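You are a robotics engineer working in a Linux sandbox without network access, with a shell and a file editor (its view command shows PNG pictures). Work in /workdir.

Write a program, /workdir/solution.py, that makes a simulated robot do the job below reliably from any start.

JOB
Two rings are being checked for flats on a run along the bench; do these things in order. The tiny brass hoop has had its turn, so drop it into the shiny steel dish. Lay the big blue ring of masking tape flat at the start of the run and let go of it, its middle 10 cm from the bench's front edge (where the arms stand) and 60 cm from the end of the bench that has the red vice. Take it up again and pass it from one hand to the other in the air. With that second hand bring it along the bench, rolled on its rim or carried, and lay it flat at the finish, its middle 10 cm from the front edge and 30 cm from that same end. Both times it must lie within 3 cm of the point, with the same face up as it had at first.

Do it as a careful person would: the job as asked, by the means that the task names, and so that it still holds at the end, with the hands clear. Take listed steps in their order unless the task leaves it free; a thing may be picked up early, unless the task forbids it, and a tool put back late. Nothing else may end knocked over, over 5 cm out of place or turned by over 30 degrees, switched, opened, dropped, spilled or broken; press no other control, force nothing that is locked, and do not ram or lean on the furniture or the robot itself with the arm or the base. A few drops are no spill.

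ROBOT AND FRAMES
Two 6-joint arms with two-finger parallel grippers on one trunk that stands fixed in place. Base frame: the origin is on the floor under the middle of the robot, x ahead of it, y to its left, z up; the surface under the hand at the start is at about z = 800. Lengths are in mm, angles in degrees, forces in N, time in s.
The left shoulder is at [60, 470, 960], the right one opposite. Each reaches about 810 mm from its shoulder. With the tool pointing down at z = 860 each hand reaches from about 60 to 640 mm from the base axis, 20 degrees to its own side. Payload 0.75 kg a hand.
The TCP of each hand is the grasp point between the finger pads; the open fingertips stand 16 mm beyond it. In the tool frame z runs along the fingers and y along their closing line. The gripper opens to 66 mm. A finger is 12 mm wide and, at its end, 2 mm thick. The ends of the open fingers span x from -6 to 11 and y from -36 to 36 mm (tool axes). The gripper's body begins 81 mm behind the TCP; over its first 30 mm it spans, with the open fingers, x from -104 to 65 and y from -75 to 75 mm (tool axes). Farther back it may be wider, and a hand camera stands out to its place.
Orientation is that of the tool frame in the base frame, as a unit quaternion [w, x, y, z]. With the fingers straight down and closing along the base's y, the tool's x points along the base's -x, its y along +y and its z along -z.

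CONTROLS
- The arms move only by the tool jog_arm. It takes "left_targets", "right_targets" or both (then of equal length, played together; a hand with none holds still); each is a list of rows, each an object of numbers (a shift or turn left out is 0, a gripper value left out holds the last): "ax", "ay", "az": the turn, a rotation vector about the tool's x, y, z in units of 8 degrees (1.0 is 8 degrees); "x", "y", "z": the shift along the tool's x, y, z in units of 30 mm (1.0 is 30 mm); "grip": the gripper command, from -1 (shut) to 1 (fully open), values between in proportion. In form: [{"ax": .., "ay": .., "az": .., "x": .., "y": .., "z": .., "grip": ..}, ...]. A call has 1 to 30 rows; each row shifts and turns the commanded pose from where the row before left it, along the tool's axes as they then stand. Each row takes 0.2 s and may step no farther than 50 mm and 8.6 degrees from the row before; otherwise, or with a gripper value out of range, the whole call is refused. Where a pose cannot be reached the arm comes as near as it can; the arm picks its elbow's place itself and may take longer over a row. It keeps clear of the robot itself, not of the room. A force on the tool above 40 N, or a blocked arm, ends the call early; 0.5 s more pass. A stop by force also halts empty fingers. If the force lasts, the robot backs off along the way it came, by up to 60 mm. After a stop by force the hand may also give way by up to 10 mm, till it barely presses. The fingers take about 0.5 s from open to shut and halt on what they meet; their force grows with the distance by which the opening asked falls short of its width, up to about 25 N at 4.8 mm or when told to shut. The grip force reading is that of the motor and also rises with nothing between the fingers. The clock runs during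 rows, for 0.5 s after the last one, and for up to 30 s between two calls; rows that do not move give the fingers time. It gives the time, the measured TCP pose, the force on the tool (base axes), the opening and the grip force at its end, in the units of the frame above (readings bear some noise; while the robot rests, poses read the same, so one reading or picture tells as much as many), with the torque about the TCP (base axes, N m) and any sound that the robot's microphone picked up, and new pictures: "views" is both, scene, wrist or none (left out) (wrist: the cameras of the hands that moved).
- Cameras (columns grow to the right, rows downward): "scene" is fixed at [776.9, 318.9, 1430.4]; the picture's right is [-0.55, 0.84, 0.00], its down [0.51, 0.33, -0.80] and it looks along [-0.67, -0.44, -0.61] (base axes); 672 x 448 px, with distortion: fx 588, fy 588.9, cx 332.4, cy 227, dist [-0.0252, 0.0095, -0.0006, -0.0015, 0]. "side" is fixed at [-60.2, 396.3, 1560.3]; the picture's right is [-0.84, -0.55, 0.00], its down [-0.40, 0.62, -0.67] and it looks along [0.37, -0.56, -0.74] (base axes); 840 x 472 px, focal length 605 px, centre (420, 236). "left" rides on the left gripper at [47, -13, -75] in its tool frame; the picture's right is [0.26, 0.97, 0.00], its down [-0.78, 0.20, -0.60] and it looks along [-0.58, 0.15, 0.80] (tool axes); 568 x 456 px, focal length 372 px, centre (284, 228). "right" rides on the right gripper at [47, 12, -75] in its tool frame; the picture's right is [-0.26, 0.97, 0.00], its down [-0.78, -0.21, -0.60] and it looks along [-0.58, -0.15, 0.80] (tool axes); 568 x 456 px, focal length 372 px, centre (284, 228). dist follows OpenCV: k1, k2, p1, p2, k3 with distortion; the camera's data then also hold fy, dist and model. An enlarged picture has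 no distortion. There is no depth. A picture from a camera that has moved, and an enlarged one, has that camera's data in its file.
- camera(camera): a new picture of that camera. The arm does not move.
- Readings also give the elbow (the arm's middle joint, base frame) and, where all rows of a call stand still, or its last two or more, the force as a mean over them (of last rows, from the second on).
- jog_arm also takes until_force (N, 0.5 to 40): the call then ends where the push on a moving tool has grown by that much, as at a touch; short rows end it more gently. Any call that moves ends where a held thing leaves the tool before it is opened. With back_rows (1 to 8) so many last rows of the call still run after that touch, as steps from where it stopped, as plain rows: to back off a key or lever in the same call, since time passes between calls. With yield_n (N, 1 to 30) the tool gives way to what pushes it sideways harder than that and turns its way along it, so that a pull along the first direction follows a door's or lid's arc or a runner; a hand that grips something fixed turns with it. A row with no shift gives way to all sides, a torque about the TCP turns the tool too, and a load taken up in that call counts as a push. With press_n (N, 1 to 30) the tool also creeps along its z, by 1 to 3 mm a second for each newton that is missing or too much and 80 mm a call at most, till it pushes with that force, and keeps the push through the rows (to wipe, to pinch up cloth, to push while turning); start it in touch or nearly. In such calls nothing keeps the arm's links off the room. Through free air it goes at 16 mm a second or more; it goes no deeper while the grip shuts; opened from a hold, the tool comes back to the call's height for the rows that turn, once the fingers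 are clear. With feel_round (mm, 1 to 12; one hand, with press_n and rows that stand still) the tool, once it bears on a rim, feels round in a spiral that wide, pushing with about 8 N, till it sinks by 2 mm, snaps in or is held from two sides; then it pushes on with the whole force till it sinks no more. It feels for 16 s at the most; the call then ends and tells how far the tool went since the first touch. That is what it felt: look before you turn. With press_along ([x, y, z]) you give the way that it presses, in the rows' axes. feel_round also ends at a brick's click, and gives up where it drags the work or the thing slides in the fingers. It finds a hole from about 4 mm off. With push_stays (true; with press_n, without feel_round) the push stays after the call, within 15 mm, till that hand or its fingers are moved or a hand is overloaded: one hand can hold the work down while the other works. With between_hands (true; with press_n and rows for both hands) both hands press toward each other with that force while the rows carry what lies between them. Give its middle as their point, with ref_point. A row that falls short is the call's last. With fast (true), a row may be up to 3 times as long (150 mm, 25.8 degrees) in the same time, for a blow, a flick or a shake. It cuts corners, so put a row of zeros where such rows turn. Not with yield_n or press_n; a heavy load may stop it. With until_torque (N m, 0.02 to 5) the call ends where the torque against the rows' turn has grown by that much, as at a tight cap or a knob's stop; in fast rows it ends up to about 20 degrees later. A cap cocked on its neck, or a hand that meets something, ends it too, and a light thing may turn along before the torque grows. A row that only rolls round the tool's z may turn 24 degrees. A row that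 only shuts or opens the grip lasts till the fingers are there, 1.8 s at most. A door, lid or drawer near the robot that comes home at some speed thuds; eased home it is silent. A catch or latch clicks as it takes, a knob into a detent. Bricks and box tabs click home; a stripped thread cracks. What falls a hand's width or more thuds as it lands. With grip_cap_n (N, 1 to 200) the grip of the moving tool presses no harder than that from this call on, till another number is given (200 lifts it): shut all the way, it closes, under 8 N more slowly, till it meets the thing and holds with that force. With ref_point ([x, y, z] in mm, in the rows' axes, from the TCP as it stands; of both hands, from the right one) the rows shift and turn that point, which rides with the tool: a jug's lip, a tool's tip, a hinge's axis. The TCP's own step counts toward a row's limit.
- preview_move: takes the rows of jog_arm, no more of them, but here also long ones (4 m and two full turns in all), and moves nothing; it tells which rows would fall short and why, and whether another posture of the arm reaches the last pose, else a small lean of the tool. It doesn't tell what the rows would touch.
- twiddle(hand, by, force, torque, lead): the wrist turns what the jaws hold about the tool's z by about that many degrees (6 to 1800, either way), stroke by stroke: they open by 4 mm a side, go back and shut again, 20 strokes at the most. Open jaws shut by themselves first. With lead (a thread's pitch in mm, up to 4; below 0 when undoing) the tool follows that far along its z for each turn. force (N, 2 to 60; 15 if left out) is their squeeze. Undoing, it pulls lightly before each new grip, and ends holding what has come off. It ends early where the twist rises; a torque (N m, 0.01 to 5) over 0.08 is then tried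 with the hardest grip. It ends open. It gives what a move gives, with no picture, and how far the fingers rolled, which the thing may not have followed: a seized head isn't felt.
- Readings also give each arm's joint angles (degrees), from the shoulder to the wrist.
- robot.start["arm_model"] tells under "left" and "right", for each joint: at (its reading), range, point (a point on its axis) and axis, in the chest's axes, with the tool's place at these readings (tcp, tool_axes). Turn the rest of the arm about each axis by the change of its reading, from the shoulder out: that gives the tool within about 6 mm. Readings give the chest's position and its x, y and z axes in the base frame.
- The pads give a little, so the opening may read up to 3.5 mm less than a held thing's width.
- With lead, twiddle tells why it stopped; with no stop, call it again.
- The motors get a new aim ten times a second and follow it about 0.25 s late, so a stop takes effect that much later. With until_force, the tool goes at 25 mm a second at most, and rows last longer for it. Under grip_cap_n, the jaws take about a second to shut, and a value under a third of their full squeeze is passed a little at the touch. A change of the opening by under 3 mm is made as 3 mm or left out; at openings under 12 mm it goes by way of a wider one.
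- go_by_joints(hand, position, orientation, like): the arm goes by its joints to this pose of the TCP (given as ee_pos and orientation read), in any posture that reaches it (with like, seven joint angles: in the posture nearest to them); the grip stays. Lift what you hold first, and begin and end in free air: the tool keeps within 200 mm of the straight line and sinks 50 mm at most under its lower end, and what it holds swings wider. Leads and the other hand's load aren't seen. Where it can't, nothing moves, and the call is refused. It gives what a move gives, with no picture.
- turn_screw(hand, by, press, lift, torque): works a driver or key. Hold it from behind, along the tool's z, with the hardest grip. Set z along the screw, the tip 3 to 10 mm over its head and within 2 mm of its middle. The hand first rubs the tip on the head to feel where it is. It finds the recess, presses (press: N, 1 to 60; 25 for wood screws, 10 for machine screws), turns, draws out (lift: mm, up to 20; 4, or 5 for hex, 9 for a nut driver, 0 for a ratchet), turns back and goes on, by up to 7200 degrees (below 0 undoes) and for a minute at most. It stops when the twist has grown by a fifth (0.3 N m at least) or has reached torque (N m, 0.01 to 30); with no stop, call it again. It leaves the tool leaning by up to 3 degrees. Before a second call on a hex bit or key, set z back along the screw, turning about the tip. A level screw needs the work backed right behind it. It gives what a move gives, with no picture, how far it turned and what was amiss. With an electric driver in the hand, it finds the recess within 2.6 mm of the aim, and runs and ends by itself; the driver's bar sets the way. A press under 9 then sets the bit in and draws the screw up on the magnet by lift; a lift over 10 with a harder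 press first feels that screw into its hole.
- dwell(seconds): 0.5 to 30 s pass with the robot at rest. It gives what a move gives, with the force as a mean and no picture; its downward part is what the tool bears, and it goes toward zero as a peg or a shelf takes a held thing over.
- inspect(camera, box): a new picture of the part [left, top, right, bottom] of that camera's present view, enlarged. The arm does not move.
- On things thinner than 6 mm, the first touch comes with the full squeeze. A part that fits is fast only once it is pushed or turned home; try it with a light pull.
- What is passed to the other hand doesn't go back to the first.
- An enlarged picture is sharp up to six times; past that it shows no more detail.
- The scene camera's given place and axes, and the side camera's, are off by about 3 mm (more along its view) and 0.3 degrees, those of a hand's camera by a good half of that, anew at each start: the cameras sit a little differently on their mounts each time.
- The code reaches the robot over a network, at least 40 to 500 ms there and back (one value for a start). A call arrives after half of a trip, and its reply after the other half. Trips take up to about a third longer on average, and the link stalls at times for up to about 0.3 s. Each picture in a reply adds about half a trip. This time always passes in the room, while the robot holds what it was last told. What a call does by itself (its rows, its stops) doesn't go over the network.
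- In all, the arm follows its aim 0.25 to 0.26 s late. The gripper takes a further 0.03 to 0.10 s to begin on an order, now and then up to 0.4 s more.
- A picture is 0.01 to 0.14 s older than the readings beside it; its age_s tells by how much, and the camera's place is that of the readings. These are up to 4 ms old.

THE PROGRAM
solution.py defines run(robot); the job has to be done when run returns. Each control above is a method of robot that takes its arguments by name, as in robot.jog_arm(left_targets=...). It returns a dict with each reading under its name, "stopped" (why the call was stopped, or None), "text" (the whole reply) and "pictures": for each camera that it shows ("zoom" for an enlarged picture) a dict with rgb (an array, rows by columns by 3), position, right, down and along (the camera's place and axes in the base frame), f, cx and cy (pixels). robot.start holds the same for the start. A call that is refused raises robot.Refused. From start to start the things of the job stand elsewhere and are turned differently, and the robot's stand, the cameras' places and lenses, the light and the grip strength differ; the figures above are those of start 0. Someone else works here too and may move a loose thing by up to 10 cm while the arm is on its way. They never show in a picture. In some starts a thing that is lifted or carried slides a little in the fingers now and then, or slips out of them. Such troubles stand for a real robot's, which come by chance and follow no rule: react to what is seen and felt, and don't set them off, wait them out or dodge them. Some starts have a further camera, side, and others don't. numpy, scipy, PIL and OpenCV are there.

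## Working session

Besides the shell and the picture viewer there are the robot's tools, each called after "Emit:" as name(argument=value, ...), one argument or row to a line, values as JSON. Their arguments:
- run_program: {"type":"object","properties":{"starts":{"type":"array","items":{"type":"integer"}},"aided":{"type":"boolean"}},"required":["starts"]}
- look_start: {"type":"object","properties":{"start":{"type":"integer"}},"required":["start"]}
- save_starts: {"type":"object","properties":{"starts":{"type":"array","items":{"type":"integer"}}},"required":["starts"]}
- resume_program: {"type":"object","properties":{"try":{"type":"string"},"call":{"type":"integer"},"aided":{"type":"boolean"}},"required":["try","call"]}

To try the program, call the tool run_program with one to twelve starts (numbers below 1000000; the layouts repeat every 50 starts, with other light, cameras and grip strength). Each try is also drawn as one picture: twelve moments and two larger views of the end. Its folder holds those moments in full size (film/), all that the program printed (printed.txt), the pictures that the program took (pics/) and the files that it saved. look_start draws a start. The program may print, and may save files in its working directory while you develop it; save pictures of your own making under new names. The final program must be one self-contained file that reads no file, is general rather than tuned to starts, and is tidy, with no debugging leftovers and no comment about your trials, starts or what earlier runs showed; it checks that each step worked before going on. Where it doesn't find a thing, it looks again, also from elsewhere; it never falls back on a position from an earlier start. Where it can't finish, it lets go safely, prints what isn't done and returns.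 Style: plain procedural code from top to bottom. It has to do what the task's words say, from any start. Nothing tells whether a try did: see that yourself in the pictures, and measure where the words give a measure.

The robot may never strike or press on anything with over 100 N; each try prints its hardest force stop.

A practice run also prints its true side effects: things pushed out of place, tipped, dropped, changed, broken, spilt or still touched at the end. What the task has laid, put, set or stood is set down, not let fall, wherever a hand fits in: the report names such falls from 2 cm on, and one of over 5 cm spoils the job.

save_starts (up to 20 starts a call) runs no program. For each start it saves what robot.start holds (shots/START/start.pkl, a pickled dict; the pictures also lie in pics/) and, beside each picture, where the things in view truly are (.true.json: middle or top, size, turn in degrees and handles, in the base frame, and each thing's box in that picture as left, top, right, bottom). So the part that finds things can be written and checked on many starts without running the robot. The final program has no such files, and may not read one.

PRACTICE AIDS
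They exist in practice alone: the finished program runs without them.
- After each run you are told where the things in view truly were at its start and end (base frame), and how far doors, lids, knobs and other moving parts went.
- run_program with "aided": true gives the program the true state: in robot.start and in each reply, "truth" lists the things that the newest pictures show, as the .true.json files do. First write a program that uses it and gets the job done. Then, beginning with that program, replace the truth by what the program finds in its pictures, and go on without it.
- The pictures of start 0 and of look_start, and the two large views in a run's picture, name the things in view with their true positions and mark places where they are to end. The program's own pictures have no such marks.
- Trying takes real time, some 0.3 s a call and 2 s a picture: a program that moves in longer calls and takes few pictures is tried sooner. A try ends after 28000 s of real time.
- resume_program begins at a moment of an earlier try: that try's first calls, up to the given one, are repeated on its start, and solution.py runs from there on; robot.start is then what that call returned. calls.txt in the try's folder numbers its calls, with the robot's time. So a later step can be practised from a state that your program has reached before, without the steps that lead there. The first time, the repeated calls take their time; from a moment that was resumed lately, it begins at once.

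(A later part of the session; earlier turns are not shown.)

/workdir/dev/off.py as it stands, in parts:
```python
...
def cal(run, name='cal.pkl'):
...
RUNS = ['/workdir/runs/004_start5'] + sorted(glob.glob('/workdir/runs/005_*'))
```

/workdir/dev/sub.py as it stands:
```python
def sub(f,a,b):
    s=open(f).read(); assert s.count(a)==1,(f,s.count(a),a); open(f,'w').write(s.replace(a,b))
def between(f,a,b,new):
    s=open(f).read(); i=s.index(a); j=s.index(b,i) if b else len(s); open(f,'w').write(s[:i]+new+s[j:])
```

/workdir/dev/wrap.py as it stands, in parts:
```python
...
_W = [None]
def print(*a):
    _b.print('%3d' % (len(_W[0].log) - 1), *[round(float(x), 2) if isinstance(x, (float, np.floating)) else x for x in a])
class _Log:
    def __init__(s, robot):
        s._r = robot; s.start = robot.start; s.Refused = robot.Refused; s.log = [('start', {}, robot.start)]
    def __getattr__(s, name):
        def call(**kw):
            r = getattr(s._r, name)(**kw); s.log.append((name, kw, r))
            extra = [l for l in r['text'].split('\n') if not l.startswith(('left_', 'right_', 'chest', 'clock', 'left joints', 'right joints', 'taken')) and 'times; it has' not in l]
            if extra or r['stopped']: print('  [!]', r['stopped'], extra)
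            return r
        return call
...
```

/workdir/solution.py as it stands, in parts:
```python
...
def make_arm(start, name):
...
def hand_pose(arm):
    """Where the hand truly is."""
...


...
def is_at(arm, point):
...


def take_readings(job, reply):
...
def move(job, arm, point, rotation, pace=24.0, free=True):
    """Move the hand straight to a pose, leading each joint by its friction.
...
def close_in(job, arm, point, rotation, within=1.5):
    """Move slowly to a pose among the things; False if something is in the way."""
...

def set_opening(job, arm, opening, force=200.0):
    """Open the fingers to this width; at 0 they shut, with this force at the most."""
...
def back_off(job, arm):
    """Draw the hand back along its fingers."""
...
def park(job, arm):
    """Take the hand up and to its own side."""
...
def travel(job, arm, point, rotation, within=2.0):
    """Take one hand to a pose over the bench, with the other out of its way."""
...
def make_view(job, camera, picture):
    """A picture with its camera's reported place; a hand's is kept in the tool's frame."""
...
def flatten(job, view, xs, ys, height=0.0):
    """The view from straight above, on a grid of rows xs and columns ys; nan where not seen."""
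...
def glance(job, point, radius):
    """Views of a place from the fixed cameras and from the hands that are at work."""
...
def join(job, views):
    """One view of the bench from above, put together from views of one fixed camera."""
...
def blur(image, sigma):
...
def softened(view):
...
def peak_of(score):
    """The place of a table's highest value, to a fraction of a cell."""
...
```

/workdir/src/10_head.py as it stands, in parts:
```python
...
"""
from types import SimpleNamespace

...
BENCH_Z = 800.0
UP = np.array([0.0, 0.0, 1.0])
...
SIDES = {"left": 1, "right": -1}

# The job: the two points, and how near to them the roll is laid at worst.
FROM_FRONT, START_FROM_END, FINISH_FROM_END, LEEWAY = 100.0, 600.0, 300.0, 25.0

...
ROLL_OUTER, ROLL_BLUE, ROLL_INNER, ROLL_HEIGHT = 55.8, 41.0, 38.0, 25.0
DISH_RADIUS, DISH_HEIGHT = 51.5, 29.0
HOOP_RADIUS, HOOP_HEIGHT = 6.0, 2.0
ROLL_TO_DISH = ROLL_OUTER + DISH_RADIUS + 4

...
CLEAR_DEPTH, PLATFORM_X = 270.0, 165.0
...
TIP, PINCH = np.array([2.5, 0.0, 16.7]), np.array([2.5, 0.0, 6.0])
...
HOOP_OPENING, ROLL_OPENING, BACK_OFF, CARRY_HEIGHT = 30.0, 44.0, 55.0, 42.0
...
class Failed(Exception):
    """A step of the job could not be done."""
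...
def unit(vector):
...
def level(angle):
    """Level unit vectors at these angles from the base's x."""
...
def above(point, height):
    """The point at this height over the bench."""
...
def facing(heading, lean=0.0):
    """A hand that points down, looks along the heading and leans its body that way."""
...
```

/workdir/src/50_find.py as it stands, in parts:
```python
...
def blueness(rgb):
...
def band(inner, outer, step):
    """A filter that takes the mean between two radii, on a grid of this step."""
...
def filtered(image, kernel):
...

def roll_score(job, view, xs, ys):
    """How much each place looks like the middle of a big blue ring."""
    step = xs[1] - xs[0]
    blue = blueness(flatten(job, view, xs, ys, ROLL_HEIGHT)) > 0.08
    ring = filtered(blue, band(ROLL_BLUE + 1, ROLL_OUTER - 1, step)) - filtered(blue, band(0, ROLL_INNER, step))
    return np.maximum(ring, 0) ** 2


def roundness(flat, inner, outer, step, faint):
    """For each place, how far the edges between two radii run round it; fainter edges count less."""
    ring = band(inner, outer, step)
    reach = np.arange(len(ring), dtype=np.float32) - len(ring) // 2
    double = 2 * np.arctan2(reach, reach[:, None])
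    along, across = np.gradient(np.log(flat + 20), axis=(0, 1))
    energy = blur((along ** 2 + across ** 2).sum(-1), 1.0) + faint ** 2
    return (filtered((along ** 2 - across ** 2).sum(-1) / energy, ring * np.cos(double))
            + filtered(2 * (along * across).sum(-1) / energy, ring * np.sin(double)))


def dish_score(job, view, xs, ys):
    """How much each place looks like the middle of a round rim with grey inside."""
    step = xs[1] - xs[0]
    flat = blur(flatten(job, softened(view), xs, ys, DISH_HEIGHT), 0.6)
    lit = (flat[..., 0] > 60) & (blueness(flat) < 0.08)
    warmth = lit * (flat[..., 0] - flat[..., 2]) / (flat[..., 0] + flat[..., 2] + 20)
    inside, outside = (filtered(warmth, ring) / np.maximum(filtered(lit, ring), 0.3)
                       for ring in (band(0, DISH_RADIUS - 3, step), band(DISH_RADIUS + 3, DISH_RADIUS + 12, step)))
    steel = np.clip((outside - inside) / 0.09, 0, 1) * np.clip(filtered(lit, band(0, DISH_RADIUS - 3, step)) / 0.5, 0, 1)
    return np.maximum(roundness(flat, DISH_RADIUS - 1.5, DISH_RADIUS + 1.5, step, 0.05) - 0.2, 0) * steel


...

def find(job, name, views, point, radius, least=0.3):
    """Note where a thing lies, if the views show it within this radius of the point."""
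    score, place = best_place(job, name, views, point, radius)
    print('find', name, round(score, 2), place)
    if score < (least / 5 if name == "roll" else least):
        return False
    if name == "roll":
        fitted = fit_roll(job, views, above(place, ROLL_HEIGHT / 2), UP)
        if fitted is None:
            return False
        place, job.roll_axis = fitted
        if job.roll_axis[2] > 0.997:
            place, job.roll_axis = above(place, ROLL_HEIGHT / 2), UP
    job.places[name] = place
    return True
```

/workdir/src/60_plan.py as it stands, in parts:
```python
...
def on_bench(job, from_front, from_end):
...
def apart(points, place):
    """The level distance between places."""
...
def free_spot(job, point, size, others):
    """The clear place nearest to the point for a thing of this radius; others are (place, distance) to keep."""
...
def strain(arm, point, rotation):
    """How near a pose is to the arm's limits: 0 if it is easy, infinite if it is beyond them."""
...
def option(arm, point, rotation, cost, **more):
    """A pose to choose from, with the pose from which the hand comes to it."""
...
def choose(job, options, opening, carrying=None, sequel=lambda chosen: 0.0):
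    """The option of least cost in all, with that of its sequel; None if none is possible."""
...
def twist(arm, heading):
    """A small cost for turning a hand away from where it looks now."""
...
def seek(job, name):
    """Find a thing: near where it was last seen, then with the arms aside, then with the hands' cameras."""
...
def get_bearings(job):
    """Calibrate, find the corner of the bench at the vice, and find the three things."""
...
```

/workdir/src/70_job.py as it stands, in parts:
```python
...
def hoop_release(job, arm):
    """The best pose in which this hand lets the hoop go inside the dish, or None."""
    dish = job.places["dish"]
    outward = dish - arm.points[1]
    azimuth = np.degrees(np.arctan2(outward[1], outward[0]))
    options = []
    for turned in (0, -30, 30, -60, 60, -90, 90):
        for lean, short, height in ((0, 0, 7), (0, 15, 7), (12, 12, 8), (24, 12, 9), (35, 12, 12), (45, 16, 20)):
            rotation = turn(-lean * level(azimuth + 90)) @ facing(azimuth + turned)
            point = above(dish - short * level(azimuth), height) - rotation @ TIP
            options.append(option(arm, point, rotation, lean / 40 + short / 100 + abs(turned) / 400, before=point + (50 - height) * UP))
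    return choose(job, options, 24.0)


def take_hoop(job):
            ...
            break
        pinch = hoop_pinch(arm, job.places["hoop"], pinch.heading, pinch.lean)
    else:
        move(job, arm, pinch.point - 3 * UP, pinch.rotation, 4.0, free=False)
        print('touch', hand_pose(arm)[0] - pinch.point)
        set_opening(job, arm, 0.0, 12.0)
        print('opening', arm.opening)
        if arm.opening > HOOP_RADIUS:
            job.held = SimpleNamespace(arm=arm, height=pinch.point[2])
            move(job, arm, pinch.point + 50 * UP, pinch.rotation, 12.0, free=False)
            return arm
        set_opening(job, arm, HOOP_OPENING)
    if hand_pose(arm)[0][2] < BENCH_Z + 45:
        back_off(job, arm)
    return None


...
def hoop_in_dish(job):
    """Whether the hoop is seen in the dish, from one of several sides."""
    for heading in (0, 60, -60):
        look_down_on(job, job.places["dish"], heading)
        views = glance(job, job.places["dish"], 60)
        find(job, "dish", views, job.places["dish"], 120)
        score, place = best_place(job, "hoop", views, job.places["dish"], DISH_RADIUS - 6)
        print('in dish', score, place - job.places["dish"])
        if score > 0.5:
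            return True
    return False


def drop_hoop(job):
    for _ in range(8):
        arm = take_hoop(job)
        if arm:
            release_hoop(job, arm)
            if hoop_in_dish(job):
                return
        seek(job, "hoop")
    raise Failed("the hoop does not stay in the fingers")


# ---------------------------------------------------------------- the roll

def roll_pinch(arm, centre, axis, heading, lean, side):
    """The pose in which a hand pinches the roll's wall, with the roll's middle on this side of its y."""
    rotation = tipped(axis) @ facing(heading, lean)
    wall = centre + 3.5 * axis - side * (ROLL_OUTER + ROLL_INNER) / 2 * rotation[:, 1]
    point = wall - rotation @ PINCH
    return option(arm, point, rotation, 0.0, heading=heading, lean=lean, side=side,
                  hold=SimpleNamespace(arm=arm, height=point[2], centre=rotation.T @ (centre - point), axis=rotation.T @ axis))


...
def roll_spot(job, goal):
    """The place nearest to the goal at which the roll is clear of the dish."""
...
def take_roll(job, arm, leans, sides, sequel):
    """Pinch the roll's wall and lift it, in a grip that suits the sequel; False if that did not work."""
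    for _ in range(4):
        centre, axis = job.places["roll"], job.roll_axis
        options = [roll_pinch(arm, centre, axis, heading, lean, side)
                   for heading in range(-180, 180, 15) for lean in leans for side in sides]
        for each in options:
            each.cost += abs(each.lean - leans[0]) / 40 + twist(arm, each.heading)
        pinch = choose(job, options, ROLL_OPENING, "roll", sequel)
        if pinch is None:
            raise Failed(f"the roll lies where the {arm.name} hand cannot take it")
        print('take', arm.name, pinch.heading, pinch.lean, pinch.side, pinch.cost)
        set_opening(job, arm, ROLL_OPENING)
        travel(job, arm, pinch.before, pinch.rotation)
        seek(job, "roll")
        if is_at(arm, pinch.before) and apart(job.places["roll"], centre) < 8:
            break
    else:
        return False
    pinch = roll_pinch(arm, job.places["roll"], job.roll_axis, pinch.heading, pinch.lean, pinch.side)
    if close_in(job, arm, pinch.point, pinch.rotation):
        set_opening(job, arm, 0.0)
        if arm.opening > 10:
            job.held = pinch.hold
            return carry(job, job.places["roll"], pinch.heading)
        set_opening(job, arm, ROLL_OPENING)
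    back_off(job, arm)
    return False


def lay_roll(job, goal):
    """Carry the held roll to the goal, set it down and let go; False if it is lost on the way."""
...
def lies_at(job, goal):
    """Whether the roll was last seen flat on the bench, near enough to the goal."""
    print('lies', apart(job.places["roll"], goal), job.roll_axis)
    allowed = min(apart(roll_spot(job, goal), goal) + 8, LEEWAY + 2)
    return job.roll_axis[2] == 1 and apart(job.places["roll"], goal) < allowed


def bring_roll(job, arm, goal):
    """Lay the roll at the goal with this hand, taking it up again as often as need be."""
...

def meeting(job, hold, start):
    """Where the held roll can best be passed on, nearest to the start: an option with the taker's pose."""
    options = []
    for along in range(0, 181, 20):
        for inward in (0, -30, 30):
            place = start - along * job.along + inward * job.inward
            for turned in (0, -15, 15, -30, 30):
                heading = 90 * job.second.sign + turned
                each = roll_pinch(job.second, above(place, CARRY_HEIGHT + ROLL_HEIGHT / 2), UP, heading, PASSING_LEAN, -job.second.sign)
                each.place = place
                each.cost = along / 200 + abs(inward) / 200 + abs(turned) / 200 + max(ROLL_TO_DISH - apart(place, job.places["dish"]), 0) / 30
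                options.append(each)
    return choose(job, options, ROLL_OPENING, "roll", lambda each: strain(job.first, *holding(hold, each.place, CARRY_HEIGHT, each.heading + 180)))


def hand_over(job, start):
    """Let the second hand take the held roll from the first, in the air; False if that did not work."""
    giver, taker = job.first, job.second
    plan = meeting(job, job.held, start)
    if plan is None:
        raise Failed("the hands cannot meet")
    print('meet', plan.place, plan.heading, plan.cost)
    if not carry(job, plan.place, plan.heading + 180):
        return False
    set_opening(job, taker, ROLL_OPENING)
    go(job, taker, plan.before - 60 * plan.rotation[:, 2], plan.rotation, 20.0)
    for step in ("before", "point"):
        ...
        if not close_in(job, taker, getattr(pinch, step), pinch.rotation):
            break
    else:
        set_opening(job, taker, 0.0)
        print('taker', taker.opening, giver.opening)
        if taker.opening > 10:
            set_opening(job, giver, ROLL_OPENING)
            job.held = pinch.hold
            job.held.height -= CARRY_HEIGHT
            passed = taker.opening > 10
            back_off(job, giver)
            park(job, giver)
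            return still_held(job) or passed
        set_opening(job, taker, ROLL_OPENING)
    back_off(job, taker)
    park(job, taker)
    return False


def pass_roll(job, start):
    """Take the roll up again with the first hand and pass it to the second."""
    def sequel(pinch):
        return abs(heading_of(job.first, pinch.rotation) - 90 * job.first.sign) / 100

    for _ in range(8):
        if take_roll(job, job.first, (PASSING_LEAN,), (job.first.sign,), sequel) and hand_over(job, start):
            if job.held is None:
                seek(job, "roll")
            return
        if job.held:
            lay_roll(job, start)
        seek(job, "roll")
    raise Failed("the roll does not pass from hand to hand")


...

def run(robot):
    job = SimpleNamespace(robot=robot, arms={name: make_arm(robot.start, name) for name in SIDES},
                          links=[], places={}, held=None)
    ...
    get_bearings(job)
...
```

View /workdir/v/b.png

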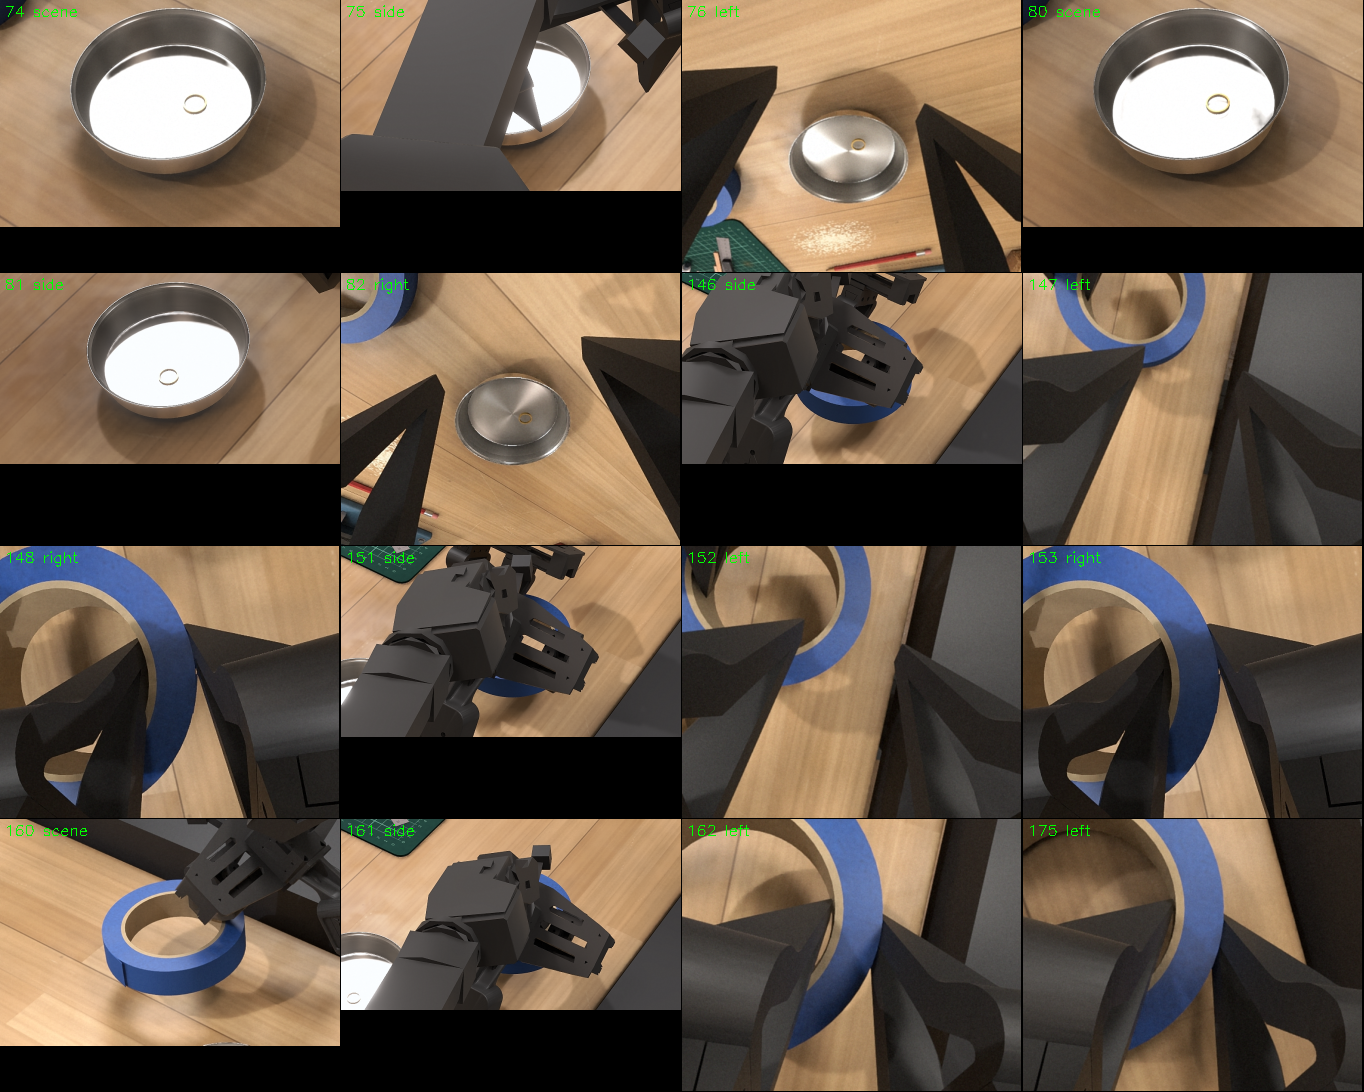

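```bash
cd /workdir && python - <<'EOF'
exec(open('/workdir/dev/sub.py').read())
sub('src/10_head.py','DISH_RADIUS, DISH_HEIGHT = 51.5, 29.0','DISH_RADIUS, DISH_FLOOR, DISH_HEIGHT = 51.5, 10.0, 29.0')
sub('src/10_head.py','''# The job: the two points, and how near to them the roll is laid at worst.
FROM_FRONT, START_FROM_END, FINISH_FROM_END, LEEWAY = 100.0, 600.0, 300.0, 25.0''','''# The job: the two points, and how far beside one the roll may be aimed to spare the dish.
FROM_FRONT, START_FROM_END, FINISH_FROM_END, LEEWAY = 100.0, 600.0, 300.0, 15.0''')
sub('src/10_head.py','DISH_RADIUS + 4','DISH_RADIUS + 6')
between('src/50_find.py','def roll_score','def roundness','''def roll_score(flat, step):
    """How much each place of a view from above looks like the middle of a big blue ring."""
    blue = blueness(flat) > 0.08
    ring = filtered(blue, band(ROLL_BLUE + 1, ROLL_OUTER - 1, step)) - filtered(blue, band(0, ROLL_INNER, step))
    return 5 * np.maximum(ring, 0) ** 2


''')
between('src/50_find.py','def dish_score','def find(','''def warmth(flat):
    return (flat[..., 0] - flat[..., 2]) / (flat[..., 0] + flat[..., 2] + 20)


def dish_score(flat, step):
    """How much each place looks like the middle of a round rim that is greyer inside than outside."""
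    disc, around = band(0, DISH_RADIUS - 3, step), band(DISH_RADIUS + 3, DISH_RADIUS + 12, step)
    lit = (flat[..., 0] > 60) & (blueness(flat) < 0.08)
    inside, outside = (filtered(lit * warmth(flat), part) / np.maximum(filtered(lit, part), 0.3) for part in (disc, around))
    steel = np.clip((outside - inside) / 0.09, 0, 1) * np.clip(filtered(lit, disc) / 0.5, 0, 1)
    return np.maximum(roundness(flat, DISH_RADIUS - 1.5, DISH_RADIUS + 1.5, step, 0.05) - 0.2, 0) * steel


def hoop_score(flat, step):
    """How much each place looks like the middle of a small ring."""
    return np.maximum(roundness(flat, HOOP_RADIUS - 1.8, HOOP_RADIUS + 1.8, step, 0.03) - 0.3, 0)


def brass_score(flat, step):
    """How much each place looks like the middle of a small ring that is yellower than the steel under it."""
    ring, inside, outside = (filtered(warmth(flat), band(inner, outer, step)) for inner, outer in ((5, 7), (0, 3), (9, 11)))
    return hoop_score(flat, step) * np.clip((ring - np.maximum(inside, outside)) / 0.03, 0, 1)


# For each thing: its score, the height of what is seen, the reach of the score, and the step of its grid.
LOOKS = {"roll": (roll_score, ROLL_HEIGHT, 60, 2.0), "dish": (dish_score, DISH_HEIGHT, 65, 1.5),
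         "hoop": (hoop_score, HOOP_HEIGHT, 12, 0.6), "hoop in dish": (brass_score, DISH_FLOOR + HOOP_HEIGHT, 12, 0.6)}


def best_place(job, name, views, point, radius):
    """The best score of a thing within this radius of the point, and the place that has it."""
    score_of, height, reach, step = LOOKS[name]
    xs, ys = (np.arange(point[k] - radius - reach, point[k] + radius + reach, step) for k in (0, 1))
    xs = xs[xs > PLATFORM_X - reach]

    def distance(place):
        return np.hypot(xs[:, None] - place[0], ys - place[1])

    score = sum(score_of(blur(flatten(job, softened(view), xs, ys, height), 0.6), step) for view in views)
    score *= distance(point) < radius
    if name == "hoop":
        score *= distance(job.places["dish"]) > DISH_RADIUS - 3
    return score.max(), above(np.array([xs[0], ys[0]]) + step * peak_of(score), 0)


''')
sub('src/50_find.py','if score < (least / 5 if name == "roll" else least):','if score < least:')
sub('src/70_job.py','''((0, 0, 7), (0, 15, 7), (12, 12, 8), (24, 12, 9), (35, 12, 12), (45, 16, 20)):''','''((0, 0, 6), (0, 12, 6), (12, 8, 7), (24, 8, 8), (35, 8, 9), (45, 14, 12)):''')
sub('src/70_job.py','''above(dish - short * level(azimuth), height) - rotation @ TIP''','''above(dish - short * level(azimuth), DISH_FLOOR + height) - rotation @ TIP''')
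sub('src/70_job.py','before=point + (50 - height) * UP','before=point + (36 - height) * UP')
sub('src/70_job.py','pinch.point + 50 * UP','pinch.point + CARRY_HEIGHT * UP')
between('src/70_job.py','''        find(job, "dish", views, job.places["dish"], 120)
        score''','def drop_hoop','''        find(job, "dish", views, job.places["dish"], 120)
        if find(job, "hoop in dish", views, job.places["dish"], DISH_RADIUS - 6):
            return True
    return False


''')
sub('src/70_job.py','''# ---------------------------------------------------------------- the roll
''','''def shift_dish(job, place):
    """Draw the dish to a place, with shut fingers against the inside of its wall."""
    for _ in range(4):
        dish = job.places["dish"]
        if apart(dish, place) < 4:
            break
        pull = place - dish + unit(place - dish) * (DISH_RADIUS - 10)
        options = [option(arm, above(dish, DISH_FLOOR + 7) - facing(heading) @ TIP, facing(heading), twist(arm, heading))
                   for arm in job.arms.values() for heading in range(-90, 91, 30)]
        chosen = choose(job, options, 0.0, sequel=lambda each: strain(each.arm, each.point + pull, each.rotation))
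        if chosen is None:
            raise Failed("the dish is in the way and out of reach")
        arm = chosen.arm
        set_opening(job, arm, 0.0, 8.0)
        travel(job, arm, chosen.before, chosen.rotation)
        seek(job, "dish")
        if is_at(arm, chosen.before) and apart(job.places["dish"], dish) < 8:
            if close_in(job, arm, chosen.point, chosen.rotation):
                move(job, arm, chosen.point + pull, chosen.rotation, 6.0, free=False)
                move(job, arm, chosen.point + pull - 15 * unit(pull), chosen.rotation, 12.0, free=False)
            back_off(job, arm)
            park(job, arm)
            seek(job, "dish")


def make_room(job, goal):
    """Shift the dish a little if it keeps the roll from the goal."""
    dish = job.places["dish"]
    if apart(roll_spot(job, goal), goal) > LEEWAY:
        if job.dish_home is None:
            job.dish_home = dish
        shift_dish(job, free_spot(job, dish, DISH_RADIUS, [(goal, ROLL_TO_DISH), (job.places["roll"], ROLL_TO_DISH)]))


# ---------------------------------------------------------------- the roll
''')
sub('src/70_job.py','''    if close_in(job, arm, pinch.point, pinch.rotation):
        set_opening(job, arm, 0.0)
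''','''    there = close_in(job, arm, pinch.point, pinch.rotation)
    if there and find(job, "roll", glance(job, centre, 90), centre, 40) and apart(job.places["roll"], centre) < 10:
        set_opening(job, arm, 0.0)
''')
sub('src/70_job.py','''    allowed = min(apart(roll_spot(job, goal), goal) + 8, LEEWAY + 2)
''','''    allowed = min(apart(roll_spot(job, goal), goal), LEEWAY) + 9
''')
sub('src/70_job.py','''    for _ in range(8):
        laid = ''','''    for _ in range(8):
        if job.held is None:
            make_room(job, goal)
        laid = ''')
sub('src/70_job.py','def meeting(job, hold, start):','def meeting(job, hold):')
sub('src/70_job.py','place = start - along','place = job.start - along')
sub('src/70_job.py','def hand_over(job, start):','def hand_over(job):')
sub('src/70_job.py','meeting(job, job.held, start)','meeting(job, job.held)')
sub('src/70_job.py','def pass_roll(job, start):','def pass_roll(job):')
sub('src/70_job.py','hand_over(job, start):','hand_over(job):')
sub('src/70_job.py','lay_roll(job, start)','lay_roll(job, job.start)')
sub('src/60_plan.py','''    print('corner\'''','''    job.start, job.finish = (on_bench(job, FROM_FRONT, distance) for distance in (START_FROM_END, FINISH_FROM_END))
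    print('corner\'''')
between('src/70_job.py','def run(robot):',None,'''def tidy_up(job):
    """Put back a dish that was shifted far, take the hands clear and see that all still holds."""
    if job.dish_home is not None and apart(job.places["dish"], job.dish_home) > 35:
        shift_dish(job, free_spot(job, job.dish_home, DISH_RADIUS, [(job.places["roll"], ROLL_TO_DISH)]))
    for _ in range(3):
        if not hoop_in_dish(job):
            seek(job, "hoop")
            drop_hoop(job)
        for arm in job.arms.values():
            park(job, arm)
        seek(job, "roll")
        if lies_at(job, job.finish):
            return
        bring_roll(job, job.second, job.finish)
    raise Failed("the roll does not stay at the finish")


def let_go(job):
    """Set down whatever is held, open the hands and take them clear."""
    for arm in job.arms.values():
        with suppress(Failed, job.robot.Refused):
            if job.held and job.held.arm is arm:
                here, now = hand_pose(arm)
                place = here + now @ job.held.centre
                spot = free_spot(job, place, ROLL_OUTER, [(job.places["dish"], ROLL_TO_DISH)])
                here += spot - above(place, 0)
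                move(job, arm, here, now, 12.0, free=False)
                move(job, arm, above(here, job.held.height), now, 12.0, free=False)
                job.held = None
            set_opening(job, arm, ROLL_OPENING)
    for arm in job.arms.values():
        with suppress(Failed, job.robot.Refused):
            if not arm.parked:
                back_off(job, arm)
            park(job, arm)


def run(robot):
    job = SimpleNamespace(robot=robot, arms={name: make_arm(robot.start, name) for name in SIDES},
                          links=[], places={}, held=None, dish_home=None)
    take_readings(job, robot.start)
    job.first_views = {camera: make_view(job, camera, picture) for camera, picture in robot.start["pictures"].items()}
    job.camera_errors = {camera: np.zeros(6) for camera in job.first_views if camera not in SIDES}
    steps = [("finding the bench and the things", lambda: get_bearings(job)),
             ("dropping the hoop into the dish", lambda: drop_hoop(job)),
             ("laying the roll at the start", lambda: bring_roll(job, job.first, job.start)),
             ("passing the roll from hand to hand", lambda: pass_roll(job)),
             ("laying the roll at the finish", lambda: bring_roll(job, job.second, job.finish)),
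             ("the last check", lambda: tidy_up(job))]
    while steps:
        try:
            steps[0][1]()
        except (Failed, robot.Refused) as trouble:
            print(f"Stopped because {trouble}. Not done: {'; '.join(name for name, _ in steps)}.")
            break
        print(f"Done: {steps.pop(0)[0]}.")
    let_go(job)
''')
sub('src/10_head.py','from types import','from contextlib import suppress\nfrom types import')
sub('src/70_job.py','SimpleNamespace(arm=arm, height=pinch.point[2])','SimpleNamespace(arm=arm, height=pinch.point[2] - BENCH_Z, centre=TIP)')
sub('src/70_job.py','height=point[2], centre','height=(point - centre) @ axis + ROLL_HEIGHT / 2, centre')
sub('src/70_job.py','''            job.held.height -= CARRY_HEIGHT
''','')
between('dev/wrap.py','def print','class _Log','''def print(*a):
    with open('dbg.txt', 'a') as f:
        _b.print('%3d' % (len(_W[0].log) - 1), *[round(float(x), 2) if isinstance(x, (float, np.floating)) else x for x in a], file=f)
    if str(a[0]).startswith(('Stopped', '  [!]')): _b.print(len(_W[0].log) - 1, str(a)[:230])
''')
EOF
cat src/*.py dev/wrap.py > solution.py && python -c "import solution"
cat > dev/t13.py <<'EOF'
exec(open('/workdir/dev/off.py').read())
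cv2.setNumThreads(1)
for run in RUNS+['/workdir/runs/007_start0']:
    job,V,T=cal(run); job.places={}
    if '007' in run: V=[v for v in V if v.call>73]
    s=best_place(job,'dish',V[:40],T['steel parts dish'],30)[1]
    print(run[-8:],*['%s%.2f'%(v.camera[:2],x) for v in V for x in [best_place(job,'hoop in dish',[v],s,45)[0]] if x>.05], 'ALL',best_place(job,'hoop in dish',V,s,45))
EOF
python dev/t13.py
```

```text
4_start5 ALL (np.float32(0.0033766832), array([412.3, -28.4, 800. ]))
5_start0 ALL (np.float32(0.0), array([329.8, -87. , 800. ]))
start108 ALL (np.float32(0.0), array([228.4, -58.4, 800. ]))
start112 ALL (np.float32(4.0715368e-05), array([449.7,  26.8, 800. ]))
_start14 ALL (np.float32(0.0027082977), array([ 421.9, -108.1,  800. ]))
_start17 ALL (np.float32(0.005012066), array([330.3, -24.4, 800. ]))
_start18 ALL (np.float32(0.0), array([ 358.6, -101.8,  800. ]))
5_start3 ALL (np.float32(0.00022362455), array([516.5,  45.6, 800. ]))
_start52 ALL (np.float32(0.0), array([388.6, -66.9, 800. ]))
_start56 ALL (np.float32(0.0), array([334.3, -71.2, 800. ]))
_start59 ALL (np.float32(0.0), array([473.2, -85.9, 800. ]))
_start69 ALL (np.float32(0.00030055313), array([360.4, -42.2, 800. ]))
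5_start7 ALL (np.float32(0.0), array([435. ,  39.8, 800. ]))
7_start0 sc0.43 le0.48 sc0.54 si0.38 ri0.47 si0.10 si0.09 si0.10 si0.20 sc0.07 si0.10 sc0.08 si0.08 ri0.44 si0.08 si0.27 si0.25 si0.19 si0.07 si0.09 ALL (np.float32(3.1240113), array([379.1, -18.4, 800. ]))
```

```bash
cd /workdir && python - <<'EOF'
exec(open('/workdir/dev/sub.py').read())
sub('src/70_job.py','job.places["dish"], DISH_RADIUS - 6):','job.places["dish"], DISH_RADIUS - 6, 0.15):')
EOF
cat src/*.py dev/wrap.py > solution.py && python -c "import solution"
```

```text
(no output)
```

Emit:
run_program(
  starts=[19,3,18,17,8,14],
  aided=true,
)

```text
start 19: the program ran to its end; ended at 539 s after 295 calls; force stops 0; side effects: none; picture: runs/008_start19/film.png
truly, at the start (base frame, mm): mast hoop middle [319.0, -166.0, 801.0], turned 73.0 degrees; parts dish top [333.0, -61.0, 810.0], turned 4.0 degrees; masking tape middle [450.0, -190.0, 812.0], turned -90.0 degrees; bench front strip top [370.0, -500.0, 800.0], turned -90.0 degrees; steel parts dish middle [333.0, -61.0, 815.0], turned 4.0 degrees; vice knob middle [546.0, 290.0, 830.0], turned to 0.0 degrees (shut 0.0, open 2160.0); vice jaw middle [613.0, 290.0, 844.0], slid to 0.0 (shut 0.0, open 18.0); pin vice middle [571.0, -359.0, 810.0], turned -22.0 degrees; glue tube cap middle [586.0, -329.0, 810.0], turned -141.0 degrees; marker cap middle [605.0, -273.0, 807.0], turned 156.0 degrees; glue tube middle [598.0, -344.0, 807.0], turned -141.0 degrees; steel rule middle [611.0, -280.0, 803.0], turned 151.0 degrees; pencil middle [675.0, -50.0, 804.0], turned -86.0 degrees; black bottle cap middle [639.0, -375.0, 807.0], turned -90.0 degrees; flat marker middle [657.0, -297.0, 807.0], turned 156.0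 degrees; lime strip middle [656.0, -318.0, 804.0], turned 151.0 degrees
truly, at the end (base frame, mm): mast hoop middle [335.0, -27.0, 811.0], turned 128.0 degrees; parts dish top [334.0, -36.0, 810.0], turned -1.0 degrees; masking tape middle [341.0, 148.0, 812.0], turned -101.0 degrees; bench front strip top [370.0, -500.0, 800.0], turned -90.0 degrees; vice knob middle [546.0, 290.0, 830.0], turned to 0.0 degrees (shut 0.0, open 2160.0); pin vice middle [571.0, -359.0, 810.0], turned -22.0 degrees; walnut batten middle [591.0, -513.0, 804.0], turned -129.0 degrees; glue tube cap middle [586.0, -329.0, 810.0], turned -141.0 degrees; glue tube middle [598.0, -344.0, 807.0], turned -141.0 degrees; vice jaw middle [613.0, 290.0, 844.0], slid to 0.0 (shut 0.0, open 18.0); fighting top middle [631.0, -453.0, 805.0], turned -86.0 degrees; nail file middle [632.0, -401.0, 805.0], turned -12.0 degrees; black bottle cap middle [639.0, -375.0, 807.0], turned -90.0 degrees; marker cap middle [605.0, -273.0, 807.0], turned 156.0 degrees; steel rule middle [611.0, -280.0, 803.0], turned 151.0 degrees; paper scrap middle [645.0, -352.0, 804.0], its own corners [[620.0, -340.0, 803.0], [624.0, -387.0, 803.0], [684.0, -362.0, 804.0], [665.0, -331.0, 806.0]], 100% lying open
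truly, parts that move: vice knob turns from 0 (shut) to 2160 (open) degrees: 0 at the start, 0 to 0 on the way, 0 at the end; vice jaw slides from 0 (shut) to 18 (open) mm: 0 at the start, 0 to 0 on the way, 0 at the end
cpu 39 s

start 3: the program ran to its end; ended at 315 s after 181 calls; force stops 0; side effects: none; picture: runs/008_start3/film.png
truly, at the start (base frame, mm): mast hoop middle [299.0, 48.0, 801.0], turned -103.0 degrees; parts dish top [533.0, 69.0, 810.0], turned 63.0 degrees; masking tape middle [496.0, -212.0, 812.0], turned -86.0 degrees; bench front strip top [420.0, -500.0, 800.0], turned -90.0 degrees; steel parts dish middle [533.0, 69.0, 815.0], turned 63.0 degrees; marker cap middle [655.0, -274.0, 807.0], turned 156.0 degrees; pin vice middle [621.0, -359.0, 810.0], turned -22.0 degrees; glue tube cap middle [636.0, -329.0, 810.0], turned -141.0 degrees; steel rule middle [661.0, -280.0, 803.0], turned 151.0 degrees; vice knob middle [596.0, 290.0, 830.0], turned to 0.0 degrees (shut 0.0, open 2160.0); glue tube middle [648.0, -344.0, 807.0], turned -141.0 degrees; flat marker middle [707.0, -297.0, 807.0], turned 156.0 degrees; lime strip middle [706.0, -318.0, 804.0], turned 151.0 degrees; paper scrap middle [695.0, -352.0, 804.0], its own corners [[670.0, -340.0, 803.0], [674.0, -387.0, 803.0], [734.0, -362.0, 804.0], [714.0, -331.0, 806.0]], 100% lying open; black bottle cap middle [689.0, -375.0, 807.0], turned -90.0 degrees; vice jaw middle [663.0, 290.0, 844.0], slid to 0.0 (shut 0.0, open 18.0)
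truly, at the end (base frame, mm): mast hoop middle [527.0, 75.0, 811.0], turned -143.0 degrees; parts dish top [533.0, 69.0, 810.0], turned 63.0 degrees; masking tape middle [391.0, 146.0, 812.0], turned -104.0 degrees; bench front strip top [420.0, -500.0, 800.0], turned -90.0 degrees; vice knob middle [596.0, 290.0, 830.0], turned to 0.0 degrees (shut 0.0, open 2160.0); pin vice middle [621.0, -359.0, 810.0], turned -22.0 degrees; walnut batten middle [641.0, -513.0, 804.0], turned -129.0 degrees; glue tube cap middle [636.0, -329.0, 810.0], turned -141.0 degrees; glue tube middle [648.0, -344.0, 807.0], turned -141.0 degrees; vice jaw middle [663.0, 290.0, 844.0], slid to 0.0 (shut 0.0, open 18.0); fighting top middle [680.0, -453.0, 805.0], turned -86.0 degrees; nail file middle [682.0, -401.0, 805.0], turned -12.0 degrees; black bottle cap middle [689.0, -375.0, 807.0], turned -90.0 degrees; marker cap middle [655.0, -274.0, 807.0], turned 156.0 degrees; steel rule middle [661.0, -280.0, 803.0], turned 151.0 degrees; paper scrap middle [695.0, -352.0, 804.0], its own corners [[670.0, -340.0, 803.0], [674.0, -387.0, 803.0], [734.0, -362.0, 804.0], [714.0, -331.0, 806.0]], 100% lying open
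truly, parts that move: vice knob turns from 0 (shut) to 2160 (open) degrees: 0 at the start, 0 to 0 on the way, 0 at the end; vice jaw slides from 0 (shut) to 18 (open) mm: 0 at the start, 0 to 0 on the way, 0 at the end; sanding disc turns from 0 (shut) to 360 (open) degrees: 0 at the start, 0 to 0 on the way, 0 at the end; sander switch turns from -12 (shut) to 12 (open) degrees: -12 at the start, -12 to -12 on the way, -12 at the end
cpu 33 s

start 18: the program ran to its end; ended at 303 s after 183 calls; force stops 0; side effects: none; picture: runs/008_start18/film.png
truly, at the start (base frame, mm): mast hoop middle [337.0, -177.0, 801.0], turned -176.0 degrees; parts dish top [419.0, -46.0, 810.0], turned -17.0 degrees; masking tape middle [435.0, -277.0, 812.0], turned 171.0 degrees; bench front strip top [370.0, -500.0, 800.0], turned -90.0 degrees; steel parts dish middle [419.0, -46.0, 815.0], turned -17.0 degrees; pin vice middle [571.0, -359.0, 810.0], turned -22.0 degrees; glue tube cap middle [586.0, -329.0, 810.0], turned -141.0 degrees; glue tube middle [598.0, -344.0, 807.0], turned -141.0 degrees; marker cap middle [605.0, -273.0, 807.0], turned 156.0 degrees; steel rule middle [611.0, -280.0, 803.0], turned 151.0 degrees; black bottle cap middle [639.0, -375.0, 807.0], turned -90.0 degrees; nail file middle [632.0, -401.0, 805.0], turned -12.0 degrees; paper scrap middle [645.0, -352.0, 804.0], its own corners [[620.0, -340.0, 803.0], [624.0, -387.0, 803.0], [684.0, -362.0, 804.0], [665.0, -331.0, 806.0]], 100% lying open; lime strip middle [656.0, -318.0, 804.0], turned 151.0 degrees; flat marker middle [657.0, -297.0, 807.0], turned 156.0 degrees; fighting top middle [631.0, -453.0, 805.0], turned -86.0 degrees
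truly, at the end (base frame, mm): mast hoop middle [416.0, -47.0, 811.0], turned -108.0 degrees; parts dish top [419.0, -46.0, 810.0], turned -16.0 degrees; masking tape middle [343.0, 145.0, 812.0], turned 160.0 degrees; bench front strip top [370.0, -500.0, 800.0], turned -90.0 degrees; vice knob middle [546.0, 290.0, 830.0], turned to 0.0 degrees (shut 0.0, open 2160.0); pin vice middle [571.0, -359.0, 810.0], turned -22.0 degrees; walnut batten middle [591.0, -513.0, 804.0], turned -129.0 degrees; glue tube cap middle [586.0, -329.0, 810.0], turned -141.0 degrees; glue tube middle [598.0, -344.0, 807.0], turned -141.0 degrees; vice jaw middle [613.0, 290.0, 844.0], slid to 0.0 (shut 0.0, open 18.0); fighting top middle [631.0, -453.0, 805.0], turned -86.0 degrees; nail file middle [632.0, -401.0, 805.0], turned -12.0 degrees; black bottle cap middle [639.0, -375.0, 807.0], turned -90.0 degrees; marker cap middle [605.0, -273.0, 807.0], turned 156.0 degrees; steel rule middle [611.0, -280.0, 803.0], turned 151.0 degrees; paper scrap middle [645.0, -352.0, 804.0], its own corners [[620.0, -340.0, 803.0], [624.0, -387.0, 803.0], [684.0, -362.0, 804.0], [665.0, -331.0, 806.0]], 100% lying open
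truly, parts that move: vice knob turns from 0 (shut) to 2160 (open) degrees: 0 at the start, 0 to 0 on the way, 0 at the end; vice jaw slides from 0 (shut) to 18 (open) mm: 0 at the start, 0 to 0 on the way, 0 at the end; sanding disc turns from 0 (shut) to 360 (open) degrees: 0 at the start, 0 to 0 on the way, 0 at the end
cpu 35 s

start 17: the program ran to its end; ended at 314 s after 190 calls; force stops 0; side effects: none; picture: runs/008_start17/film.png
truly, at the start (base frame, mm): mast hoop middle [228.0, 32.0, 801.0], turned 63.0 degrees; parts dish top [331.0, -31.0, 810.0], turned -42.0 degrees; masking tape middle [400.0, -190.0, 812.0], turned -90.0 degrees; bench front strip top [320.0, -500.0, 800.0], turned -90.0 degrees; steel parts dish middle [331.0, -31.0, 815.0], turned -42.0 degrees; vice knob middle [496.0, 290.0, 830.0], turned to 0.0 degrees (shut 0.0, open 2160.0); vice jaw middle [563.0, 290.0, 844.0], slid to 0.0 (shut 0.0, open 18.0); marker cap middle [555.0, -273.0, 807.0], turned 156.0 degrees; glue tube cap middle [536.0, -329.0, 810.0], turned -141.0 degrees; steel rule middle [561.0, -280.0, 803.0], turned 151.0 degrees; pin vice middle [521.0, -359.0, 810.0], turned -22.0 degrees
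truly, at the end (base frame, mm): mast hoop middle [329.0, -29.0, 811.0], turned 65.0 degrees; parts dish top [331.0, -31.0, 810.0], turned -42.0 degrees; masking tape middle [293.0, 145.0, 812.0], turned -127.0 degrees; bench front strip top [320.0, -500.0, 800.0], turned -90.0 degrees; vice knob middle [496.0, 290.0, 830.0], turned to 0.0 degrees (shut 0.0, open 2160.0); pin vice middle [521.0, -359.0, 810.0], turned -22.0 degrees; walnut batten middle [541.0, -513.0, 804.0], turned -129.0 degrees; glue tube cap middle [536.0, -329.0, 810.0], turned -141.0 degrees; glue tube middle [548.0, -344.0, 807.0], turned -141.0 degrees; vice jaw middle [563.0, 290.0, 844.0], slid to 0.0 (shut 0.0, open 18.0); fighting top middle [581.0, -453.0, 805.0], turned -86.0 degrees; nail file middle [582.0, -401.0, 805.0], turned -12.0 degrees; black bottle cap middle [589.0, -375.0, 807.0], turned -90.0 degrees; marker cap middle [555.0, -273.0, 807.0], turned 156.0 degrees; paper scrap middle [595.0, -352.0, 804.0], its own corners [[570.0, -340.0, 803.0], [574.0, -387.0, 803.0], [634.0, -362.0, 804.0], [615.0, -331.0, 806.0]], 100% lying open; steel rule middle [561.0, -280.0, 803.0], turned 151.0 degrees
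truly, parts that move: vice knob turns from 0 (shut) to 2160 (open) degrees: 0 at the start, 0 to 0 on the way, 0 at the end; vice jaw slides from 0 (shut) to 18 (open) mm: 0 at the start, 0 to 0 on the way, 0 at the end
cpu 34 s

start 8: the program ran to its end; ended at 316 s after 181 calls; force stops 0; side effects: none; picture: runs/008_start8/film.png
truly, at the start (base frame, mm): mast hoop middle [318.0, -78.0, 801.0], turned -123.0 degrees; parts dish top [286.0, 1.0, 810.0], turned 156.0 degrees; masking tape middle [400.0, -190.0, 812.0], turned -90.0 degrees; bench front strip top [320.0, -500.0, 800.0], turned -90.0 degrees; steel parts dish middle [286.0, 1.0, 815.0], turned 156.0 degrees; pin vice middle [521.0, -359.0, 810.0], turned -22.0 degrees; marker cap middle [555.0, -273.0, 807.0], turned 156.0 degrees; glue tube cap middle [536.0, -329.0, 810.0], turned -141.0 degrees; vice knob middle [496.0, 290.0, 830.0], turned to 0.0 degrees (shut 0.0, open 2160.0); steel rule middle [561.0, -280.0, 803.0], turned 151.0 degrees; glue tube middle [548.0, -344.0, 807.0], turned -141.0 degrees; vice jaw middle [563.0, 290.0, 844.0], slid to 0.0 (shut 0.0, open 18.0); flat marker middle [607.0, -297.0, 807.0], turned 156.0 degrees; lime strip middle [606.0, -318.0, 804.0], turned 151.0 degrees; pencil middle [625.0, -50.0, 804.0], turned -86.0 degrees
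truly, at the end (base frame, mm): mast hoop middle [288.0, 2.0, 811.0], turned 2.0 degrees; parts dish top [286.0, 1.0, 810.0], turned 156.0 degrees; masking tape middle [292.0, 147.0, 812.0], turned -125.0 degrees; bench front strip top [320.0, -500.0, 800.0], turned -90.0 degrees; vice knob middle [496.0, 290.0, 830.0], turned to 0.0 degrees (shut 0.0, open 2160.0); pin vice middle [521.0, -359.0, 810.0], turned -22.0 degrees; walnut batten middle [541.0, -513.0, 804.0], turned -129.0 degrees; glue tube cap middle [536.0, -329.0, 810.0], turned -141.0 degrees; glue tube middle [548.0, -344.0, 807.0], turned -141.0 degrees; vice jaw middle [563.0, 290.0, 844.0], slid to 0.0 (shut 0.0, open 18.0); fighting top middle [581.0, -453.0, 805.0], turned -86.0 degrees; nail file middle [582.0, -401.0, 805.0], turned -12.0 degrees; black bottle cap middle [589.0, -375.0, 807.0], turned -90.0 degrees; marker cap middle [555.0, -273.0, 807.0], turned 156.0 degrees; paper scrap middle [595.0, -352.0, 804.0], its own corners [[570.0, -340.0, 803.0], [574.0, -387.0, 803.0], [634.0, -362.0, 804.0], [615.0, -331.0, 806.0]], 100% lying open; steel rule middle [561.0, -280.0, 803.0], turned 151.0 degrees
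truly, parts that move: vice knob turns from 0 (shut) to 2160 (open) degrees: 0 at the start, 0 to 0 on the way, 0 at the end; vice jaw slides from 0 (shut) to 18 (open) mm: 0 at the start, 0 to 0 on the way, 0 at the end
cpu 35 s

start 14: the program ran to its end; ended at 595 s after 261 calls; force stops 0; side effects: none; picture: runs/008_start14/film.png
truly, at the start (base frame, mm): mast hoop middle [356.0, -235.0, 801.0], turned 72.0 degrees; parts dish top [447.0, -85.0, 810.0], turned -130.0 degrees; masking tape middle [483.0, -307.0, 812.0], turned -87.0 degrees; bench front strip top [420.0, -550.0, 800.0], turned -90.0 degrees; steel parts dish middle [447.0, -85.0, 815.0], turned -130.0 degrees
truly, at the end (base frame, mm): mast hoop middle [309.0, -308.0, 801.0], turned 73.0 degrees; parts dish top [447.0, -85.0, 810.0], turned -130.0 degrees; masking tape middle [483.0, -307.0, 812.0], turned -87.0 degrees; bench front strip top [420.0, -550.0, 800.0], turned -90.0 degrees; pin vice middle [621.0, -409.0, 810.0], turned -22.0 degrees; glue tube cap middle [636.0, -379.0, 810.0], turned -141.0 degrees; vice knob middle [596.0, 240.0, 830.0], turned to 0.0 degrees (shut 0.0, open 2160.0); glue tube middle [648.0, -394.0, 807.0], turned -141.0 degrees; walnut batten middle [641.0, -563.0, 804.0], turned -129.0 degrees; marker cap middle [655.0, -324.0, 807.0], turned 156.0 degrees; steel rule middle [661.0, -330.0, 803.0], turned 151.0 degrees; nail file middle [682.0, -451.0, 805.0], turned -12.0 degrees; fighting top middle [680.0, -503.0, 805.0], turned -86.0 degrees; black bottle cap middle [689.0, -425.0, 807.0], turned -90.0 degrees; steel parts dish middle [447.0, -85.0, 815.0], turned -130.0 degrees; paper scrap middle [695.0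, -402.0, 804.0], its own corners [[670.0, -390.0, 803.0], [674.0, -437.0, 803.0], [734.0, -412.0, 804.0], [714.0, -381.0, 806.0]], 100% lying open
truly, parts that move: vice knob turns from 0 (shut) to 2160 (open) degrees: 0 at the start, 0 to 0 on the way, 0 at the end; vice jaw slides from 0 (shut) to 18 (open) mm: 0 at the start, 0 to 0 on the way, 0 at the end; sanding disc turns from 0 (shut) to 360 (open) degrees: 0 at the start, 0 to 0 on the way, 0 at the end
256 ('Stopped because the hoop does not stay in the fingers. Not done: dropping the hoop into the dish; laying the roll at the start; passing the roll from hand to hand; laying the roll at the finish; the last check.',)
cpu 43 s
```

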